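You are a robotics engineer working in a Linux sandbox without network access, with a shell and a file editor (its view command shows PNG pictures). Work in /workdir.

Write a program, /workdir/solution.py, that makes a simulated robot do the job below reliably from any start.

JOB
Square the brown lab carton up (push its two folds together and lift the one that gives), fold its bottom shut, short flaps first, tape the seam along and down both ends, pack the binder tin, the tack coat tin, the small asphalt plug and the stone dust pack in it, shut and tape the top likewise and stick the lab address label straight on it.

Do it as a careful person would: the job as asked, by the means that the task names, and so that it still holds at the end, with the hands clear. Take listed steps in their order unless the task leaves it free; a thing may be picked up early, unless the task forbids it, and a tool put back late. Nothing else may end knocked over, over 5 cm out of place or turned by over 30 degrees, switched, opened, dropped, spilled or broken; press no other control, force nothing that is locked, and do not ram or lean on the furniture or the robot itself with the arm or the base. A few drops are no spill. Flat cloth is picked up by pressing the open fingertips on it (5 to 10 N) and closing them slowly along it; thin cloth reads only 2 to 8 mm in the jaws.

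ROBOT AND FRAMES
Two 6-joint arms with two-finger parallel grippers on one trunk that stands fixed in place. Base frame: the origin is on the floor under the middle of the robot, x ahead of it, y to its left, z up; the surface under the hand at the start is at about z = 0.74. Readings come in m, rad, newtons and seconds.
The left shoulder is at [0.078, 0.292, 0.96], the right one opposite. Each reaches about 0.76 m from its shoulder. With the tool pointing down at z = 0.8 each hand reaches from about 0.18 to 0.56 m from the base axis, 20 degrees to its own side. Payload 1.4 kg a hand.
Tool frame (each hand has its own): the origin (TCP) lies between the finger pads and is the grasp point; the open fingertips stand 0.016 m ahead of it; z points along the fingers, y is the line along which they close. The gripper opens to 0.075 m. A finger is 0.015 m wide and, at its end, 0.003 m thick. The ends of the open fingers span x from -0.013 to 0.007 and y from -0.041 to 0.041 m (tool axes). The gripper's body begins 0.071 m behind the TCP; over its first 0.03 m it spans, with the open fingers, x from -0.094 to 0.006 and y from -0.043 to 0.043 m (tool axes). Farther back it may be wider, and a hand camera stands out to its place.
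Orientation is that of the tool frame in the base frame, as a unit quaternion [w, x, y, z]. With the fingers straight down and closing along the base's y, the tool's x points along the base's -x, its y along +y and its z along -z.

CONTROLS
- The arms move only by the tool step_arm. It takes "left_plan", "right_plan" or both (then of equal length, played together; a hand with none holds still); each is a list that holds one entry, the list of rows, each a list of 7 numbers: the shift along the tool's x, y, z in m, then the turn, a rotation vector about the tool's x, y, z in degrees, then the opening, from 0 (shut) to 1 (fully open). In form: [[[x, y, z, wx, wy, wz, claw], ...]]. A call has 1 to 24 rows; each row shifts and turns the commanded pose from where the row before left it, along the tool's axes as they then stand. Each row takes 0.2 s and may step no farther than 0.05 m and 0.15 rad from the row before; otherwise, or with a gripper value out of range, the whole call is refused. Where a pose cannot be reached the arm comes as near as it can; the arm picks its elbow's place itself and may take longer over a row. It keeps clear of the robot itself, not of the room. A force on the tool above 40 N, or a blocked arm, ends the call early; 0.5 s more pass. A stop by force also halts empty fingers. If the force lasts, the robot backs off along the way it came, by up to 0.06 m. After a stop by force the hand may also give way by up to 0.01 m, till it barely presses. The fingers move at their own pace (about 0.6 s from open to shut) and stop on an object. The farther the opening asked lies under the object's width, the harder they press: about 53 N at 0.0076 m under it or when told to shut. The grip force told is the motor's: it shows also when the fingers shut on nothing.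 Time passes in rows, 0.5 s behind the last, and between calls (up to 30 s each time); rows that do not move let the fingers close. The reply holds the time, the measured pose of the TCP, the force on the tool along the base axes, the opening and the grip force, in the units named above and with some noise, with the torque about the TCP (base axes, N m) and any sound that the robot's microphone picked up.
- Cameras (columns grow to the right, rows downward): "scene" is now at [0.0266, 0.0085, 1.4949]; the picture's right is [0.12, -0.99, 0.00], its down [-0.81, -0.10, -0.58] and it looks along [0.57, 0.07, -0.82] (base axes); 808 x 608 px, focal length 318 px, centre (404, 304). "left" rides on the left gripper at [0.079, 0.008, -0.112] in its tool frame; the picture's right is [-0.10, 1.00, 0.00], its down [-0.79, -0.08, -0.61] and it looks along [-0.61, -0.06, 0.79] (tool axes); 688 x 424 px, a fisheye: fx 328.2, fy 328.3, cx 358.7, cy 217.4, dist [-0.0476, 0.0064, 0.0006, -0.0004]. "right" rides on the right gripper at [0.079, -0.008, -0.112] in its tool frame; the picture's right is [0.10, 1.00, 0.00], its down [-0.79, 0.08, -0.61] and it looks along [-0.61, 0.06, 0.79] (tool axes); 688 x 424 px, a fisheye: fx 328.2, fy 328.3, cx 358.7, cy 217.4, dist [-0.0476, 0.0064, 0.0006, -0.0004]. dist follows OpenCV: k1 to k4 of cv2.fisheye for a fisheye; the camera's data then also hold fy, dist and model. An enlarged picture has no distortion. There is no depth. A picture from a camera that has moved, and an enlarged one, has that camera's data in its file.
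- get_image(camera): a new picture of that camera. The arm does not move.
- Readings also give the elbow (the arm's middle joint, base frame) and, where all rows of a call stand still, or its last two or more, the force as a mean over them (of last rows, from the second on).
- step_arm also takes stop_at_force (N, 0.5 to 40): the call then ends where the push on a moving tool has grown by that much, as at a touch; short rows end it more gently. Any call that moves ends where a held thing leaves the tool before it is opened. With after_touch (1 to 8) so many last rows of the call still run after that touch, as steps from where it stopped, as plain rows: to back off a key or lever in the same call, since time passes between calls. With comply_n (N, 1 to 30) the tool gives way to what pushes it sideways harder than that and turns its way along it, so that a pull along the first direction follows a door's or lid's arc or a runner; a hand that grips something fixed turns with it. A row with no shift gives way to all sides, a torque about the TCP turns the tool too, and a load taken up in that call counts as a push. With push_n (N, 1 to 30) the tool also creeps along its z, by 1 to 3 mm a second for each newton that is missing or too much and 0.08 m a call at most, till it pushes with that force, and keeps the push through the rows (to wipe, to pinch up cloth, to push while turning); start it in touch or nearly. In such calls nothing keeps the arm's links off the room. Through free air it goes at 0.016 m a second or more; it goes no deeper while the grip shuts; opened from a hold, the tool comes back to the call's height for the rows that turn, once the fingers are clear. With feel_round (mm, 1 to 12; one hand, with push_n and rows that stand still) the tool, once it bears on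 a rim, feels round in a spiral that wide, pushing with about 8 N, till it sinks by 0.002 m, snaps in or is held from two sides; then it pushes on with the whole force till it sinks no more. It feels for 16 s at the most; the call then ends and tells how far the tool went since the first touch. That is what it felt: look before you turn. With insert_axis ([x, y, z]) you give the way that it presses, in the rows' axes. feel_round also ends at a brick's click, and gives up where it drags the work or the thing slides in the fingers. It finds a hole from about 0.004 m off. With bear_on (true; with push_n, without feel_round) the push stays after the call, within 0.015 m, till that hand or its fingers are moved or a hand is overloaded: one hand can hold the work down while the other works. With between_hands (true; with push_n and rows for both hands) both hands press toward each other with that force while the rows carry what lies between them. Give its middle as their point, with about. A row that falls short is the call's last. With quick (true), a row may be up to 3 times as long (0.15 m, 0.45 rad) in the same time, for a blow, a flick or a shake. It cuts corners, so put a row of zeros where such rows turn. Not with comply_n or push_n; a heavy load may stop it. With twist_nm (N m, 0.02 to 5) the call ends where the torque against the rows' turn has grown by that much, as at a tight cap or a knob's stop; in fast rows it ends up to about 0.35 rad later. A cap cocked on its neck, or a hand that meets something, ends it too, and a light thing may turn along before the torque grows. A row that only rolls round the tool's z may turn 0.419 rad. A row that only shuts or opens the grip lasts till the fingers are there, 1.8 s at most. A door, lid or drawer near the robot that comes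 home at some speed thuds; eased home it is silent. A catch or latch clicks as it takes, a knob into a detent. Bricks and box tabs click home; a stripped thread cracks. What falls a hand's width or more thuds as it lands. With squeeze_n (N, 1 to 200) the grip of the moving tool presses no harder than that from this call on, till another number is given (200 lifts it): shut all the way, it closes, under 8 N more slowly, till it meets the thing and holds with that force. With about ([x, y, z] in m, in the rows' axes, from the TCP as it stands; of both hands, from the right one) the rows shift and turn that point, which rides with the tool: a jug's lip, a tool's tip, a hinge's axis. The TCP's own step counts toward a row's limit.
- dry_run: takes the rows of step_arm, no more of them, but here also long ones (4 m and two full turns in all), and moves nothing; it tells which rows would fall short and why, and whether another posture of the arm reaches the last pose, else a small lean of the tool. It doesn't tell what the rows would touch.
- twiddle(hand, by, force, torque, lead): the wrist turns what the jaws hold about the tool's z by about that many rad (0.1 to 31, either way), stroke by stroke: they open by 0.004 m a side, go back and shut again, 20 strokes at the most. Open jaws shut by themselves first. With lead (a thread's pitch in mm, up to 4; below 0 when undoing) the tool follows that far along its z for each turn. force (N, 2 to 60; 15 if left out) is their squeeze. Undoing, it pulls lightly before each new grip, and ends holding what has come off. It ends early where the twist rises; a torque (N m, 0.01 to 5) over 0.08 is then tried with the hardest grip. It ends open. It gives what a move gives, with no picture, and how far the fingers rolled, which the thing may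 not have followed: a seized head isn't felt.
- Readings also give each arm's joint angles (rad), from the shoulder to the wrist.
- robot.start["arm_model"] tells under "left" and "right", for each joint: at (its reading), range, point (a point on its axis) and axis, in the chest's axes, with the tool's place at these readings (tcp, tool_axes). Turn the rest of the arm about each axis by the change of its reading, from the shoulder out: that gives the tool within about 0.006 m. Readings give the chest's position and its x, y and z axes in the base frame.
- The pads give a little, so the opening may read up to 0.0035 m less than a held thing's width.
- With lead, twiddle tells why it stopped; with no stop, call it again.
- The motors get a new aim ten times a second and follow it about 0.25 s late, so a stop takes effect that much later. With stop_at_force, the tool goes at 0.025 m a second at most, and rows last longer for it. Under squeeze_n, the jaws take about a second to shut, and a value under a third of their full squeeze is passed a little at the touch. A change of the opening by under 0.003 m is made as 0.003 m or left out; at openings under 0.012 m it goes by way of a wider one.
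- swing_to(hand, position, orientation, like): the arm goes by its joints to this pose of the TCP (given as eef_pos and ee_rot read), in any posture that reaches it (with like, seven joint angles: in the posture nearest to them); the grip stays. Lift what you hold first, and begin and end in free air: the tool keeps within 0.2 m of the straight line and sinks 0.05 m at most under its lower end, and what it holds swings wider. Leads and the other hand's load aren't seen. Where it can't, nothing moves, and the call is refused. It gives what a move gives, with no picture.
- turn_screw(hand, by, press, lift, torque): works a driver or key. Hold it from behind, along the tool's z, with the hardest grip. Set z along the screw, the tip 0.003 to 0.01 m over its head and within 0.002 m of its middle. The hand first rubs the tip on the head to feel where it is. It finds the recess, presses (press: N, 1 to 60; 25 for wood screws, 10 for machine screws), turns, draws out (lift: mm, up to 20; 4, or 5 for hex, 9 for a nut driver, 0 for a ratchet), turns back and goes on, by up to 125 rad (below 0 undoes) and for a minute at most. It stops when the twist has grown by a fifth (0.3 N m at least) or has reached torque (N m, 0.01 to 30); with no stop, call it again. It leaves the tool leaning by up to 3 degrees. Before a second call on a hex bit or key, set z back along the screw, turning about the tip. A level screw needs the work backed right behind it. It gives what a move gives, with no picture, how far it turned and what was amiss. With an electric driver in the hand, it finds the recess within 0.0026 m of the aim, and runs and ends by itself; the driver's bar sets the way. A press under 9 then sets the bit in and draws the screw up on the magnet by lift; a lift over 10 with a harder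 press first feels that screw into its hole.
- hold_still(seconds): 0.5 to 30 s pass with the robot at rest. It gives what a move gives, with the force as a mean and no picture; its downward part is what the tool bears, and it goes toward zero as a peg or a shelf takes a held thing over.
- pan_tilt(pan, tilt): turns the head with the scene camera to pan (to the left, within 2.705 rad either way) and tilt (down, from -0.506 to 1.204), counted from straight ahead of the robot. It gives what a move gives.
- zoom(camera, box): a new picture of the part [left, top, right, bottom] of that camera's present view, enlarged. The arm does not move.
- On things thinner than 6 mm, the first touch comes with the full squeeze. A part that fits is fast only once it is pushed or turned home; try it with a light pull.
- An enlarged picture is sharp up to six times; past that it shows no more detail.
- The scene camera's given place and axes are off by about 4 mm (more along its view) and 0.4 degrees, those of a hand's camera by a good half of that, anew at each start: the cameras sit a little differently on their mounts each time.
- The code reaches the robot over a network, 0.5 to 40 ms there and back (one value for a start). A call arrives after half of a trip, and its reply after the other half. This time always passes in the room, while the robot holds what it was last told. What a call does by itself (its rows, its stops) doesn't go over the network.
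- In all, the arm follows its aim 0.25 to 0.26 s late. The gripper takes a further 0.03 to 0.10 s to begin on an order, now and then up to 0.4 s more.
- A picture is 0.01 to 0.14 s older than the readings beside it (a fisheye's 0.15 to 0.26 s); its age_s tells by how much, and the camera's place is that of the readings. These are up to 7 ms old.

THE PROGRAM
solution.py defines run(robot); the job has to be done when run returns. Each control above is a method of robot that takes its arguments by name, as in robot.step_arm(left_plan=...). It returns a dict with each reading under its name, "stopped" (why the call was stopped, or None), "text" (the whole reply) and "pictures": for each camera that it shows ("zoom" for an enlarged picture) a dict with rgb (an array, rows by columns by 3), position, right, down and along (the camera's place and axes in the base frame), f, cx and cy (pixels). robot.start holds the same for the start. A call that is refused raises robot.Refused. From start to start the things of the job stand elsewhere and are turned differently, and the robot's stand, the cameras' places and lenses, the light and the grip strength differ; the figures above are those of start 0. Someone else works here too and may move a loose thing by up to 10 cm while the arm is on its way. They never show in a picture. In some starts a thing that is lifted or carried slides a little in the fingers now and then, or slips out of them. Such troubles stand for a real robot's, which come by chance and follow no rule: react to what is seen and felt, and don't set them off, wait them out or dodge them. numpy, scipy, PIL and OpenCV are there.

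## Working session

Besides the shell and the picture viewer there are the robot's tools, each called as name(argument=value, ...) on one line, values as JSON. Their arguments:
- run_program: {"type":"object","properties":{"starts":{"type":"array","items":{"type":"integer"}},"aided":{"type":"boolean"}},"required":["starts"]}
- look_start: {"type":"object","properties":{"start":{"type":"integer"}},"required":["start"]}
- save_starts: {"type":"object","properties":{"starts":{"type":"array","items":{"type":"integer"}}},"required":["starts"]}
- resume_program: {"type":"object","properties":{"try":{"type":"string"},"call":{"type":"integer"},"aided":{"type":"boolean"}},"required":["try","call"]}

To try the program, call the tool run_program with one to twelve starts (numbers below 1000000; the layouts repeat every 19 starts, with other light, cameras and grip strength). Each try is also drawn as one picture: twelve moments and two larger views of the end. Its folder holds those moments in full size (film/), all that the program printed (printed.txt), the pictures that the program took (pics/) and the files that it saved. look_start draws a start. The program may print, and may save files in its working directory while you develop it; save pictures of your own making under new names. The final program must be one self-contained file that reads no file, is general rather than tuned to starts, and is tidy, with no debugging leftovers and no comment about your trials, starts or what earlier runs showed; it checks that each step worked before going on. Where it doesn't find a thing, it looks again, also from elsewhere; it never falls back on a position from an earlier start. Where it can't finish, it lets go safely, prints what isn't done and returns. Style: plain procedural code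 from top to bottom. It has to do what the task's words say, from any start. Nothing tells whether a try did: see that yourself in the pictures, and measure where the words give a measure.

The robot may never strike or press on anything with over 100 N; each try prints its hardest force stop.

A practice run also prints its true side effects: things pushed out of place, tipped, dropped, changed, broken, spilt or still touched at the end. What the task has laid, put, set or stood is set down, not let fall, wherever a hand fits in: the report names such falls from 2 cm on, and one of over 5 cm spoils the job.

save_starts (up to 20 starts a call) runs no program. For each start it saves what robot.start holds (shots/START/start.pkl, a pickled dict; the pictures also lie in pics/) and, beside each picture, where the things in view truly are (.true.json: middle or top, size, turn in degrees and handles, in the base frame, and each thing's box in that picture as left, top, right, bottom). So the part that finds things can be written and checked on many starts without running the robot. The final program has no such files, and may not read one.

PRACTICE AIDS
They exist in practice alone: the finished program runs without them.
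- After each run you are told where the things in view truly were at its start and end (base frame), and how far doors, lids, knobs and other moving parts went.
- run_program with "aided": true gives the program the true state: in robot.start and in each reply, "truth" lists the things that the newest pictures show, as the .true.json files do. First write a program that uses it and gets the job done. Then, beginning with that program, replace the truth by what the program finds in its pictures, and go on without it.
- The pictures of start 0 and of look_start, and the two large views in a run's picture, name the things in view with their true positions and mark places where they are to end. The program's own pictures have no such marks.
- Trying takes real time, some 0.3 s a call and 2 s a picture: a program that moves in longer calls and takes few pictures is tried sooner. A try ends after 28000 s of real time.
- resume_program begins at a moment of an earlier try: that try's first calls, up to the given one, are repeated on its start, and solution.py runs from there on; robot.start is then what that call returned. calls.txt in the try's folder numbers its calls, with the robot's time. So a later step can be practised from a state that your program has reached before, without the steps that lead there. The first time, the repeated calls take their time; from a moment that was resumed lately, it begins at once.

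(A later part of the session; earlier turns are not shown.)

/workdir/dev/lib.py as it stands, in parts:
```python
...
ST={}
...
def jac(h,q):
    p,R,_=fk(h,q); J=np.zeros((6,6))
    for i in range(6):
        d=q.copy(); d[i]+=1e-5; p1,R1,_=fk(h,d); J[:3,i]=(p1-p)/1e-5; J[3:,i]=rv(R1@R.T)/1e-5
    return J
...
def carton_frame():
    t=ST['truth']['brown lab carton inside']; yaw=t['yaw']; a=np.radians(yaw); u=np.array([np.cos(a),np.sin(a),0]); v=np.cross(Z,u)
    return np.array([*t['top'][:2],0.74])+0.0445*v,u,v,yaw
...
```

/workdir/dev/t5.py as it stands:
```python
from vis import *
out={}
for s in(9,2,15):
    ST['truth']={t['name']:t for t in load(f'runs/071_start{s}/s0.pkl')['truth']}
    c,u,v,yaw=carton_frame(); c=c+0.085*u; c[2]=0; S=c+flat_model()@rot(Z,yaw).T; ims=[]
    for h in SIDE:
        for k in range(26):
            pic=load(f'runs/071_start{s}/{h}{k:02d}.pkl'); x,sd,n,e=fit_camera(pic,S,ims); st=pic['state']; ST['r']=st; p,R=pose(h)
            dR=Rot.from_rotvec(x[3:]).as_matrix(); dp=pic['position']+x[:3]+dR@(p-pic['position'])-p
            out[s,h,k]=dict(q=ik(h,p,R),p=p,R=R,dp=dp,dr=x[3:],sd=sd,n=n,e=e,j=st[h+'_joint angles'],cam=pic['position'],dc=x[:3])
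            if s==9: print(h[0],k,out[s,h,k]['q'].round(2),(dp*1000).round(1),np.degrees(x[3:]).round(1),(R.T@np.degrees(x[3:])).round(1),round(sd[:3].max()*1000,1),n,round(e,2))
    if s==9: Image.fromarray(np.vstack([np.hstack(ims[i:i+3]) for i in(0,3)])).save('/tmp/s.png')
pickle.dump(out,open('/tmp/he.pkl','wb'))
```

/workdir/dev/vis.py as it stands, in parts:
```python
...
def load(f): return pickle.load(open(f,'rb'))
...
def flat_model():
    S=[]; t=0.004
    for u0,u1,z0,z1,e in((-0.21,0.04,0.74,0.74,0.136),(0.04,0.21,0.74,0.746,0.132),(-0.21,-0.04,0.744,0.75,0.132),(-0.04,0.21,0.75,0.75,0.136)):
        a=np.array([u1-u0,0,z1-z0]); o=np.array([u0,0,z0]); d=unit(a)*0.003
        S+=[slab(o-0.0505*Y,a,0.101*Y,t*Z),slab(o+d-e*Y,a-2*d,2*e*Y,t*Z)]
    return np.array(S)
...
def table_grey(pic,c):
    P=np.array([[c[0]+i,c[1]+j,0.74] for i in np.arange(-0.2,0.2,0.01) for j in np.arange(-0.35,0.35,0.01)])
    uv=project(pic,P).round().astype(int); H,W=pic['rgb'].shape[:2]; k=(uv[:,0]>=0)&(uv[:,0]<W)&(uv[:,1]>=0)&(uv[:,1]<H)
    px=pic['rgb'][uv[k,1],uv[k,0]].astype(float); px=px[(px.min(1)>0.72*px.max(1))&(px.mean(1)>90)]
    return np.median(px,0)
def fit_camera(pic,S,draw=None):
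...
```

View /tmp/s.png

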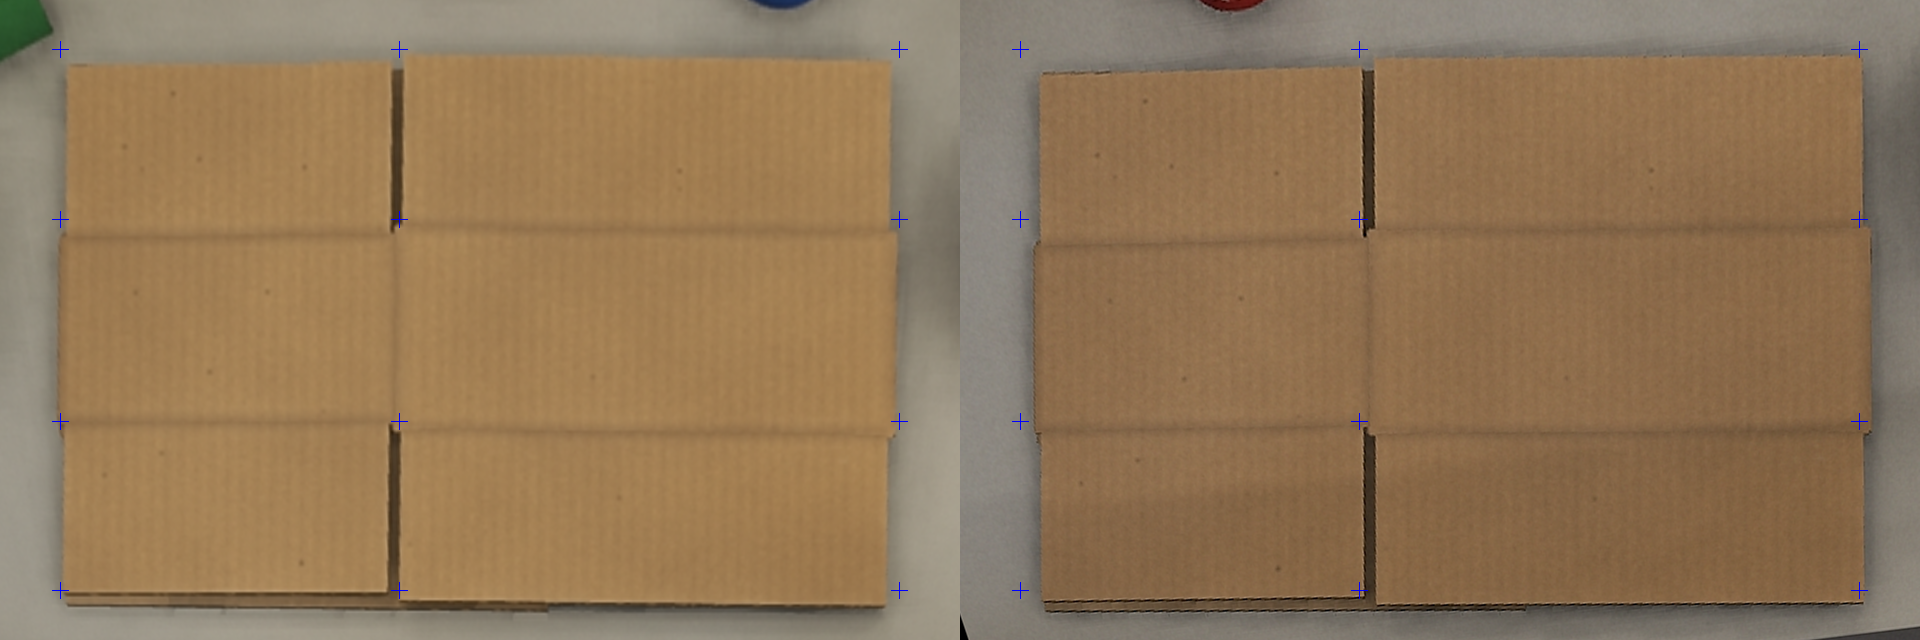

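```bash
cd /workdir; time python3 dev/t5.py
```

```text
l 0 [-0.54  0.33  1.25  1.3   0.13 -0.19] [-2.5  1.4  0.3] [-0.2 -0.3  2.5] [-0.7 -0.2 -2.4] 2.9 152 0.13
l 1 [-0.63  0.49  1.61  0.99 -0.54 -1.73] [ 1.9  7.2 -2.4] [1.7 1.2 2.3] [-0.4 -0.9 -2.9] 3.5 135 0.15
l 2 [-0.55 -0.67  2.66  0.54 -0.44 -1.14] [-4.2 -2.5 -4.8] [0.8 0.9 3.1] [-0.9 -1.8 -2.7] 6.3 93 0.12
l 3 [ 0.34 -0.15  2.89 -0.74 -1.32 -1.76] [ 0.3  1.1 -0.3] [-1.6  2.5  0.8] [ 0.3 -0.4 -3.1] 2.1 156 0.13
l 4 [-0.75 -1.2   2.78  0.62  0.17 -1.37] [-2.4  4.8 -3.9] [-1.1 -0.   1.7] [ 0.3 -1.  -1.8] 3.9 118 0.13
l 5 [-0.76  0.05  1.9   0.58  0.75  1.66] [-2.7  1.5 -1.7] [-1.5 -0.3  1.2] [ 0.1 -0.1 -2. ] 8.0 117 0.13
l 6 [-0.74  0.16  1.77  1.09 -0.31 -1.31] [-1.6  5.8 -2.8] [1.3 0.  2.5] [-0.5 -1.2 -2.6] 6.5 87 0.17
l 7 [ 0.23  0.02  2.15  0.69 -0.57  1.9 ] [-1.   2.3  0.1] [-1.8  1.7  1.9] [ 0.3 -0.9 -3. ] 1.6 122 0.1
l 8 [-0.54 -0.34  2.08  0.61 -0.22 -1.54] [-1.9  2.9 -3.9] [0.  1.3 2.4] [-0.7 -1.2 -2.4] 3.2 133 0.14
l 9 [-0.16  0.71  1.25  1.09 -0.43  1.43] [-1.   2.   0.2] [-0.4  1.5  2.3] [ 0.4 -0.3 -2.7] 1.3 119 0.1
l 10 [-1.16  0.49  1.62  1.36  0.84  0.94] [ 1.4 -2.  -0.2] [-0.7 -1.2  1.9] [ 0.6  0.6 -2.2] 2.4 166 0.14
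l 11 [-0.81  0.4   1.9   0.99  0.92  0.68] [ 5.5 -3.3  6. ] [-0.6 -0.1  1.6] [ 1.   0.3 -1.3] 17.4 62 0.16
l 12 [-0.48  0.39  1.31  1.04  0.52  1.44] [ 3.4 -0.4 -0.8] [-1.4  0.7  1.6] [ 1.1 -0.7 -1.8] 26.5 191 0.23
l 13 [ 0.1   0.38  1.63  1.36 -0.98  0.02] [ 0.   1.2 -1.2] [0.3 1.6 1.5] [-0.1 -0.4 -2.2] 2.6 209 0.21
l 14 [-0.24 -0.12  2.21  0.09  0.05  1.72] [-3.   2.2 -1.4] [-2.2  0.9  1.3] [ 0.4 -0.4 -2.6] 4.3 141 0.12
l 15 [ 0.35 -0.27  2.72  0.38 -1.01 -0.96] [-2.5  0.  -1.1] [-1.1  1.9  1.7] [ 0.2 -0.4 -2.8] 2.2 195 0.19
l 16 [-0.65 -0.17  2.14  0.42 -0.4  -1.86] [-1.7  3.6 -6.4] [0.7 1.4 2.3] [-0.3 -1.5 -2.3] 4.1 100 0.14
l 17 [-0.06  0.07  2.15  0.87 -0.5  -0.38] [-1.1  1.9  0.1] [0.3 1.  2.3] [-0.3 -0.4 -2.5] 1.7 150 0.16
l 18 [-0.89 -0.22  2.27  0.59  0.29  0.05] [-1.2  3.4 -1.3] [-0.6 -0.1  2.2] [-0.8  0.1 -2.2] 2.1 138 0.11
l 19 [ 0.28  0.67  1.66  1.41 -1.22 -1.09] [-0.4  5.  -1.7] [-0.4  2.5  0.3] [-0.4  0.2 -2.5] 2.4 111 0.12
l 20 [-1.14  0.41  1.92  1.34  1.4   0.81] [-1.4 -0.4 -2.6] [-1.6 -1.8  0.7] [ 0.2  0.8 -2.4] 6.2 67 0.12
l 21 [-0.52 -0.6   2.67  0.    0.34  1.74] [-2.3  0.4 -1.6] [-1.9  0.7  0.6] [ 0.3 -0.5 -2. ] 2.0 145 0.13
l 22 [ 0.02 -0.18  2.47  0.43 -0.57  1.94] [-1.7  0.8  0.4] [-1.3  1.9  1.7] [ 0.3 -0.6 -2.8] 2.9 121 0.07
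l 23 [-0.74  0.19  2.07  0.4   0.3  -1.7 ] [-0.2  3.8 -2.2] [0.2 0.3 2.6] [-0.8 -1.3 -2.2] 1.9 106 0.12
l 24 [-1.   -0.31  2.32  0.61  0.47 -0.13] [-2.   2.5 -1.2] [-0.7 -0.4  2.2] [-1.1 -0.  -2.1] 2.5 139 0.13
l 25 [-0.52 -0.35  2.32  0.86 -0.16 -1.45] [-2.8  3.5 -1.3] [0.6 0.5 2.6] [-0.4 -1.1 -2.5] 2.6 150 0.2
r 0 [ 0.68  0.66  1.01  1.35 -0.68 -1.61] [-4.4 -3.9  1.5] [-3.2  0.8 -1. ] [-2.6  2.  -1.1] 6.6 109 0.19
r 1 [ 0.21 -0.19  2.37  0.32  0.79  1.52] [ 4.5 -0.2 -8. ] [-2.2  3.3 -1.5] [ 2.4 -2.   2.8] 1.8 194 0.22
r 2 [ 0.48 -0.24  2.4   0.68  0.2  -1.15] [ -1.6 -12.   -2.4] [-2.5  2.7 -0.8] [-2.6  2.5  1.2] 2.1 143 0.1
r 3 [0.68 0.2  1.61 1.02 0.5  0.52] [ 2.6 -8.3 -4.5] [-3.7  1.5 -1.1] [3.3 1.4 2.1] 2.2 146 0.18
r 4 [ 0.98  0.87  1.17  1.06 -0.48 -1.7 ] [  4.9 -13.3  -0.7] [-3.8  0.6 -0.8] [-3.6  1.2 -1. ] 1.5 118 0.14
r 5 [ 0.47  0.19  2.07  0.    0.05 -1.66] [  0.2  -6.  -14.4] [-2.   3.5 -1.2] [-4.   0.7  0.8] 1.6 143 0.08
r 6 [ 0.18 -0.38  2.42  0.81  0.39  0.58] [-0.2 -4.3 -1.9] [-2.   2.7 -0.6] [2.8 1.4 1.3] 2.5 159 0.28
r 7 [ 0.97  0.48  1.03  1.4  -0.44 -1.6 ] [  1.6 -11.7  -2.1] [-3.6  0.6 -1. ] [-3.4  1.6 -0.9] 6.3 151 0.11
r 8 [0.76 0.38 1.67 0.96 0.11 0.03] [ 1.8 -9.4  0.7] [-3.7  1.3 -0.6] [1.9 3.4 0.8] 3.0 106 0.14
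r 9 [ 0.57 -0.15  2.34  0.68  0.26  0.13] [-0.4 -9.2 -2.4] [-3.2  1.6 -0.5] [2.2 2.7 0.8] 4.6 99 0.26
r 10 [0.48 0.22 1.55 1.19 0.39 1.47] [ 3.1 -5.8 -4.3] [-3.5  2.1 -0.8] [ 3.3 -2.   1.7] 2.4 170 0.12
r 11 [-0.04  0.07  2.52  0.42  1.32  1.03] [ 27.3 -55.  -46.5] [6.3 5.5 2.6] [-0.6  7.1  5.2] 8.5 85 0.15
r 12 [0.37 0.5  1.51 0.81 0.66 0.78] [ 4.6 -4.7 -4.2] [-2.8  3.  -1.3] [3.2 0.5 2.9] 1.2 161 0.1
r 13 [ 0.24 -0.22  2.54  0.38  1.16  0.45] [ 2.  -1.6 -1.6] [-2.6  3.3 -0.6] [2.4 0.7 3.4] 2.8 144 0.24
r 14 [ 0.4   0.62  1.25  0.63 -0.01 -1.85] [-4.4 -7.4 -9.6] [-2.1  3.  -1.4] [-3.9  0.5  0.7] 4.2 181 0.13
r 15 [ 0.46  0.18  2.08 -0.11 -0.12 -1.91] [  2.   -6.4 -15.5] [-1.7  3.5 -1.4] [-4.1 -0.3  0.3] 6.5 111 0.09
r 16 [ 0.39  0.62  1.37  0.86  0.28 -1.31] [-3.9 -6.3 -4.1] [-2.6  3.1 -0.7] [-3.1  2.2  1.4] 1.3 111 0.11
r 17 [ 0.97  0.78  1.19  1.44 -0.69 -0.  ] [ 5.5 -8.   0.6] [-2.8 -0.8 -0. ] [ 2.1  1.8 -0.7] 5.7 97 0.13
r 18 [ 0.3   0.57  1.5   1.11  0.77 -0.89] [-0.  -5.1  0.1] [-2.4  3.2 -0.1] [-1.2  2.7  2.8] 1.4 110 0.09
r 19 [ 1.24  0.25  1.56  1.13 -0.57 -1.31] [  5.2 -11.7  -1.5] [-3.9 -0.3 -0.9] [-2.7  2.5 -1.5] 2.8 183 0.12
r 20 [-0.06  0.32  2.17  0.33  1.14  1.39] [ 8.   1.3 -5.8] [-1.2  4.2 -0.8] [ 1.7 -1.4  3.8] 1.4 204 0.13
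r 21 [0.06 0.63 1.71 0.47 1.39 1.91] [ 10.6  -2.1 -10.3] [-1.7  4.2 -1. ] [-0.2 -1.7  4.3] 3.7 71 0.1
r 22 [ 0.51  0.73  1.01  0.95 -0.16 -1.18] [-3.8 -7.7 -5.9] [-2.4  2.5 -1.2] [-2.7  2.5  0.2] 3.0 194 0.13
r 23 [0.25 0.27 1.46 1.02 0.8  1.08] [ 3.7 -1.7 -5.5] [-2.4  3.3 -1. ] [ 2.9 -0.5  2.9] 2.0 250 0.11
r 24 [0.84 0.58 1.23 1.03 0.29 1.82] [  8.1 -11.3  -6.6] [-4.4  1.3 -1. ] [ 3.3 -3.   1.5] 5.2 87 0.08
r 25 [ 0.74  0.53  1.5   0.91 -0.07  1.94] [ 4.  -9.9 -6.7] [-4.2  0.9 -0.9] [ 2.3 -3.7  0.1] 1.6 126 0.08
real	0m11.963s
user	0m11.724s
sys	0m0.289s
```

```bash
cd /workdir; cat > dev/t6.py <<'EOF'
from vis import *
D=load('/tmp/he.pkl')
def grav(h,q):
    """gravity torques for rough link masses"""
    def U(q):
        p,R,(s,e,w,c)=fk(h,q)
        return 9.81*(1.0*(s+e)[2]/2+1.0*(e+w)[2]/2+0.35*c[2]+0.65*(p+R@[-0.03,0,-0.1])[2])
    return np.array([-(U(q+1e-5*np.eye(6)[i])-U(q))/1e-5 for i in range(6)])
def design(h,d,kind):
    J=jac(h,d['q']); cols=[J]; pri=[0.05]*6
    if 'mount' in kind:
        M=np.zeros((6,6)); M[:3,:3]=d['R']; M[3:,3:]=d['R']; M[:3,3:]=np.cross(d['R'].T,d['p']-d['cam']).T; cols.append(M); pri+=[0.0015]*3+[0.003]*3
    if 'sag' in kind: cols.append((J*grav(h,d['q']))[:,1:]); pri+=[0.01]*2+[0.03]*3
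    if 'sign' in kind: cols.append((J*np.tanh(grav(h,d['q'])/0.03))[:,1:]); pri+=[0.01]*5
    if 'scale' in kind: cols.append(J*(d['q']-[0,0.2,1.9,0.8,0,0])); pri+=[0.01]*6
    if 'base' in kind: cols.append(np.eye(6)); pri+=[0.003]*3+[0.005]*3
    return np.hstack(cols),np.array(pri)
for kind in('','mount','mount sag','mount sag sign','mount sag scale','mount sag base'):
  print('==',kind)
  for s in(9,2,15):
    for h in SIDE:
        L=[d for k,d in D.items() if k[:2]==(s,h) and d['sd'][:3].max()<0.0045 and d['n']>90]
        for it in range(2):
            A=np.vstack([design(h,d,kind)[0] for d in L]); pri=design(h,L[0],kind)[1]; b=np.hstack([np.r_[d['dp'],d['dr']] for d in L]); w=np.tile([1/0.001]*3+[1/0.004]*3,len(L))
            x=np.linalg.lstsq(np.vstack([A*w[:,None],np.diag(1/pri)]),np.r_[b*w,0*pri],rcond=None)[0]; e=(A@x-b).reshape(-1,6)
            n=np.linalg.norm(e[:,:3],axis=1); L=[d for d,k in zip(L,n) if k<max(0.006,3*np.median(n))]
        print(s,h[0],len(L),'raw %.1f'%(1000*np.sqrt((b.reshape(-1,6)[:,:3]**2).sum(1).mean())),'res mm %.1f max %.1f deg %.2f'%(1000*np.sqrt((n**2).mean()),1000*n.max(),np.degrees(np.sqrt((e[:,3:]**2).sum(1).mean()))),'off',np.degrees(x[:6]).round(2),(x[6:]*1000).round(1))
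EOF
python3 dev/t6.py
```

```text
== 
9 l 20 raw 4.2 res mm 3.6 max 6.4 deg 0.79 off [ 0.24 -0.19  0.37  0.26  0.31 -2.1 ] []
9 r 18 raw 10.2 res mm 4.2 max 6.7 deg 0.52 off [-0.28  1.84 -2.33  3.97 -1.66  0.29] []
2 l 2 raw 5.1 res mm 3.5 max 4.6 deg 0.65 off [ 0.76  0.47 -0.58  1.58 -1.26  1.73] []
2 r 4 raw 12.3 res mm 5.8 max 8.4 deg 0.82 off [-0.53  1.82 -2.08  3.87 -0.65 -3.34] []
15 l 15 raw 5.5 res mm 5.1 max 7.3 deg 0.70 off [-0.04 -0.06  0.39 -0.81  0.44  1.16] []
15 r 20 raw 22.5 res mm 7.6 max 15.3 deg 1.49 off [-2.6   1.87 -1.4   5.1   0.43  2.14] []
== mount
9 l 20 raw 4.2 res mm 2.3 max 4.1 deg 0.56 off [ 0.2   0.1   0.28  0.17  0.17 -2.13] [ 0.5  2.2 -0.9 -1.1 -9.6 -1.2]
9 r 18 raw 10.2 res mm 3.8 max 5.7 deg 0.48 off [-0.36  1.52 -2.38  4.38 -1.69  0.2 ] [-0.7  0.6  2.8 -1.3 -3.5 -0.3]
2 l 2 raw 5.1 res mm 2.0 max 2.4 deg 0.57 off [ 0.55  0.48 -0.98  1.68 -0.97  1.44] [ 0.   2.8  0.5  2.2  3.4 -1.3]
2 r 4 raw 12.3 res mm 5.1 max 6.6 deg 0.78 off [-0.15  1.85 -1.59  3.2  -0.56 -2.95] [-1.1 -2.  -2.9  4.5 -1.4  0.9]
15 l 15 raw 5.5 res mm 2.3 max 3.7 deg 0.70 off [-0.16  0.09  0.41 -0.87  0.3   1.14] [-3.4 -0.1 -1.7  2.6 -4.8 -0.1]
15 r 20 raw 22.5 res mm 7.2 max 15.7 deg 1.41 off [-2.73  1.65 -1.76  5.75  0.74  2.07] [ 0.3 -1.2  2.9  7.2  2.4  0.5]
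== mount sag
9 l 20 raw 4.2 res mm 2.2 max 4.5 deg 0.51 off [ 0.14 -0.03 -0.5   0.14  0.27 -2.2 ] [  0.5   2.3  -1.   -1.  -10.4  -1.3   0.7   3.6  -0.4 -15.3  23. ]
9 r 18 raw 10.2 res mm 3.5 max 5.2 deg 0.49 off [-0.37  2.11 -1.96  4.25 -1.69  0.16] [-0.5  0.7  2.8 -1.1 -4.7 -0.3 -1.3 -2.5 11.  -6.5 35.1]
2 l 2 raw 5.1 res mm 0.7 max 0.8 deg 0.29 off [ 0.64 -0.88 -2.04  1.9  -0.91  1.34] [-0.6  1.1  0.7  2.4  1.9 -0.5  7.7  5.4 31.7 -1.2 -0.3]
2 r 4 raw 12.3 res mm 4.6 max 6.9 deg 0.78 off [-0.26 -1.03 -2.81  2.91 -0.91 -2.95] [ -1.4  -0.8  -2.7   2.6   0.3   0.2   8.1   6.3  21.6 -28.4  22.5]
15 l 15 raw 5.5 res mm 1.8 max 2.6 deg 0.50 off [-0.27 -0.68 -0.31 -0.93  0.64  0.9 ] [ -3.6  -0.3  -1.4   1.8  -6.6   0.1   3.1   3.4   7.9 -28.7  23.9]
15 r 20 raw 22.5 res mm 6.5 max 14.2 deg 1.47 off [-2.67  2.41 -4.    5.72  0.69  2.14] [  1.   -1.4   2.2   7.8  -0.2   0.6  -1.7   9.4  -4.8 -15.7  64.8]
== mount sag sign
9 l 20 raw 4.2 res mm 2.2 max 4.6 deg 0.48 off [ 0.15 -0.18 -0.57  0.13  0.27 -2.18] [  0.5   2.4  -1.   -1.4 -10.3  -1.3   0.3   4.   -3.1 -18.2   0.5   4.5  -0.4   1.9   0.7   2.1]
9 r 18 raw 10.2 res mm 3.3 max 5.0 deg 0.47 off [-0.39  2.04 -1.75  4.22 -1.65  0.15] [ -0.4   0.8   2.7  -1.7  -3.4  -0.4  -1.4  -3.3  11.7 -32.5  12.7   1.4  -1.2   0.6   8.8   2. ]
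2 l 2 raw 5.1 res mm 0.7 max 0.8 deg 0.28 off [ 0.68 -0.92 -1.87  2.08 -0.88  1.36] [-0.6  0.9  0.8  2.3  2.  -0.4  7.1  5.  23.5 -1.2 -0.3  2.8 -1.3  5.5 -0.6  0.4]
2 r 4 raw 12.3 res mm 3.2 max 5.3 deg 0.63 off [-0.11 -2.15 -2.79  2.61 -1.16 -2.2 ] [ -2.5  -0.4  -3.5   0.8  -2.7   0.1  11.5   8.1 -11.9 -32.1   6.9  -1.5  -1.9  16.7  -1.5  13.6]
15 l 15 raw 5.5 res mm 1.7 max 3.0 deg 0.47 off [-0.3  -0.71 -0.3  -0.97  0.65  0.86] [ -3.7  -0.2  -1.5   1.7  -6.5   0.    2.1   3.4   8.  -36.1  10.3   5.5  -0.2   0.6   1.9   0.2]
15 r 18 raw 21.3 res mm 4.6 max 8.3 deg 1.06 off [-2.66  2.97 -2.72  5.58  0.57  1.8 ] [  0.5  -2.4   1.6   4.1   1.    1.2  -2.8   1.8  -3.9 -21.3 -15.7   2.1  -1.9  10.8  -0.1   1.5]
== mount sag scale
9 l 20 raw 4.2 res mm 2.1 max 4.3 deg 0.46 off [ 0.14  0.93 -1.28  0.24  0.27 -2.17] [ 0.6  2.4 -1.  -1.1 -9.8 -1.3 -2.6  6.9 -4.2 13.4 25.  -0.4 19.4  0.5 -2.8  9.4 -0.2]
9 r 18 raw 10.2 res mm 2.8 max 5.5 deg 0.48 off [ 0.13  2.1  -3.47  4.25 -1.74  0.18] [ -0.3   0.8   0.9  -2.1  -4.2  -0.4  -0.5   4.3  -0.8  27.5  18.  -15.2   0.4   7.   -0.7  10.7   0.2]
2 l 2 raw 5.1 res mm 0.7 max 0.8 deg 0.18 off [ 0.6  -1.02 -1.98  1.91 -0.97  1.52] [-0.7  1.1  0.8  1.4  1.3 -0.5  8.5  4.5 21.9 -1.1  0.1  2.   2.7  6.8 -1.1 -0.7  6.8]
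2 r 4 raw 12.3 res mm 4.4 max 6.8 deg 0.71 off [ 0.04 -1.04 -3.17  2.98 -0.91 -2.92] [ -1.   -0.8  -3.5   3.4   0.5   0.3   8.4   8.8  17.8  -5.3  22.6  -6.8   2.4  10.  -12.9  10.9   1.1]
15 l 15 raw 5.5 res mm 1.6 max 2.8 deg 0.40 off [-0.27 -0.45 -0.22 -1.06  0.76  0.8 ] [-3.6 -0.2 -1.6  2.7 -5.6  0.   2.1  3.5 10.2 15.7 -5.8  2.5  2.  -3.3  2.5 16.2 -1.8]
15 r 20 raw 22.5 res mm 6.4 max 14.5 deg 1.36 off [-2.71  4.68 -5.6   6.11  0.79  1.97] [  0.8  -1.3   3.2   7.6  -1.3   0.5  -9.4  15.6  -5.2 -57.5  90.8  -1.4  51.1   5.7  -7.9 -15.6   0.7]
== mount sag base
9 l 20 raw 4.2 res mm 2.1 max 3.8 deg 0.35 off [ 0.32  0.   -0.42  0.98  0.09 -2.24] [  0.6   2.7  -1.9  -1.2  -8.4  -1.5   1.    1.4   3.6   6.   17.1   1.   -1.7  -0.8  -2.7 -13.7  -1.8]
9 r 18 raw 10.2 res mm 2.1 max 3.2 deg 0.30 off [ 0.25  0.1   0.46  3.35 -1.46  0.97] [ 0.1  0.9 -0.1 -3.3 -5.  -0.4  0.5 -2.8 12.1  1.2 33.  10.4  0.1  0.1 -5.5 -7.4  1.5]
2 l 2 raw 5.1 res mm 0.5 max 0.5 deg 0.20 off [ 0.75 -0.63 -1.77  2.17 -0.8   1.58] [-0.6  1.1 -0.2  1.   1.3 -0.5  6.9  3.1 27.3 -2.6 -0.1  0.2 -1.7 -0.9 -4.  -1.   0.6]
2 r 4 raw 12.3 res mm 4.4 max 6.6 deg 0.77 off [-0.33 -1.58 -2.1   3.   -0.77 -3.04] [ -0.9  -1.   -3.3   2.6   1.6   0.3   8.9   5.2  24.5 -20.4  21.2   2.1   2.4   0.5   3.1  -5.7  -1.1]
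15 l 15 raw 5.5 res mm 1.4 max 2.3 deg 0.28 off [-0.1   0.06 -0.31 -0.38  0.14  0.85] [ -4.    0.4  -1.6   2.   -4.6  -0.3   2.1   1.5   5.9  -2.2  23.   -0.5  -0.4   0.7   1.6 -16.2  -0. ]
15 r 20 raw 22.5 res mm 2.1 max 3.5 deg 0.43 off [-0.55  0.04 -0.65  5.57  0.36  4.1 ] [ 1.8  0.3 -1.9  0.8 -0.3  0.1  1.1  1.7  0.8  2.2 19.7 17.7 -5.5 -3.3 -1.8 -6.5  4.6]
```

```bash
cd /workdir; cat > dev/t7.py <<'EOF'
from vis import *
s=2; ST['truth']={t['name']:t for t in load(f'runs/071_start{s}/s0.pkl')['truth']}
c,u,v,yaw=carton_frame(); c=c+0.085*u; c[2]=0; S=c+flat_model()@rot(Z,yaw).T; ims=[]
for h in SIDE:
  for k in range(3):
    pic=load(f'runs/071_start{s}/{h}{k:02d}.pkl'); print(fit_camera(pic,S,ims),table_grey(pic,c))
Image.fromarray(np.vstack([np.hstack(ims[i:i+3]) for i in(0,3)])).save('/tmp/s.png')
EOF
python3 dev/t7.py
```

```text
(array([ 0.0002,  0.0012,  0.0023, -0.0051,  0.0057,  0.0049]), array([0.0149, 0.0149, 0.0045, 0.0288, 0.0232, 0.0153]), 73, np.float64(0.10048828248771702)) [139. 133. 122.]
(array([ 0.0017,  0.0041,  0.0023,  0.013 ,  0.0342, -0.0124]), array([0.0047, 0.0035, 0.0033, 0.0076, 0.0101, 0.0019]), 191, np.float64(0.18358384510910614)) [125. 121. 112.]
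(array([-0.0438,  0.0009, -0.0269,  0.0276, -0.0766, -0.014 ]), array([0.0024, 0.0069, 0.0023, 0.0098, 0.006 , 0.0097]), 90, np.float64(0.18020851764830298)) [134. 128. 117.]
(array([ 0.0133, -0.005 , -0.0063, -0.0298,  0.0256,  0.0452]), array([0.0074, 0.0026, 0.0059, 0.0073, 0.0077, 0.0101]), 59, np.float64(0.04582225840760101)) [142. 139. 130.]
(array([ 0.003 , -0.0072,  0.0002, -0.0477,  0.0096,  0.0334]), array([0.0031, 0.0024, 0.0019, 0.0054, 0.0056, 0.0032]), 199, np.float64(0.308419553462509)) [126. 123. 115.]
(array([ 0.0105, -0.0021, -0.0048, -0.0651,  0.0256,  0.032 ]), array([0.0015, 0.0222, 0.0071, 0.0541, 0.006 , 0.0013]), 102, np.float64(0.10720979775868082)) [138. 134. 126.]
```

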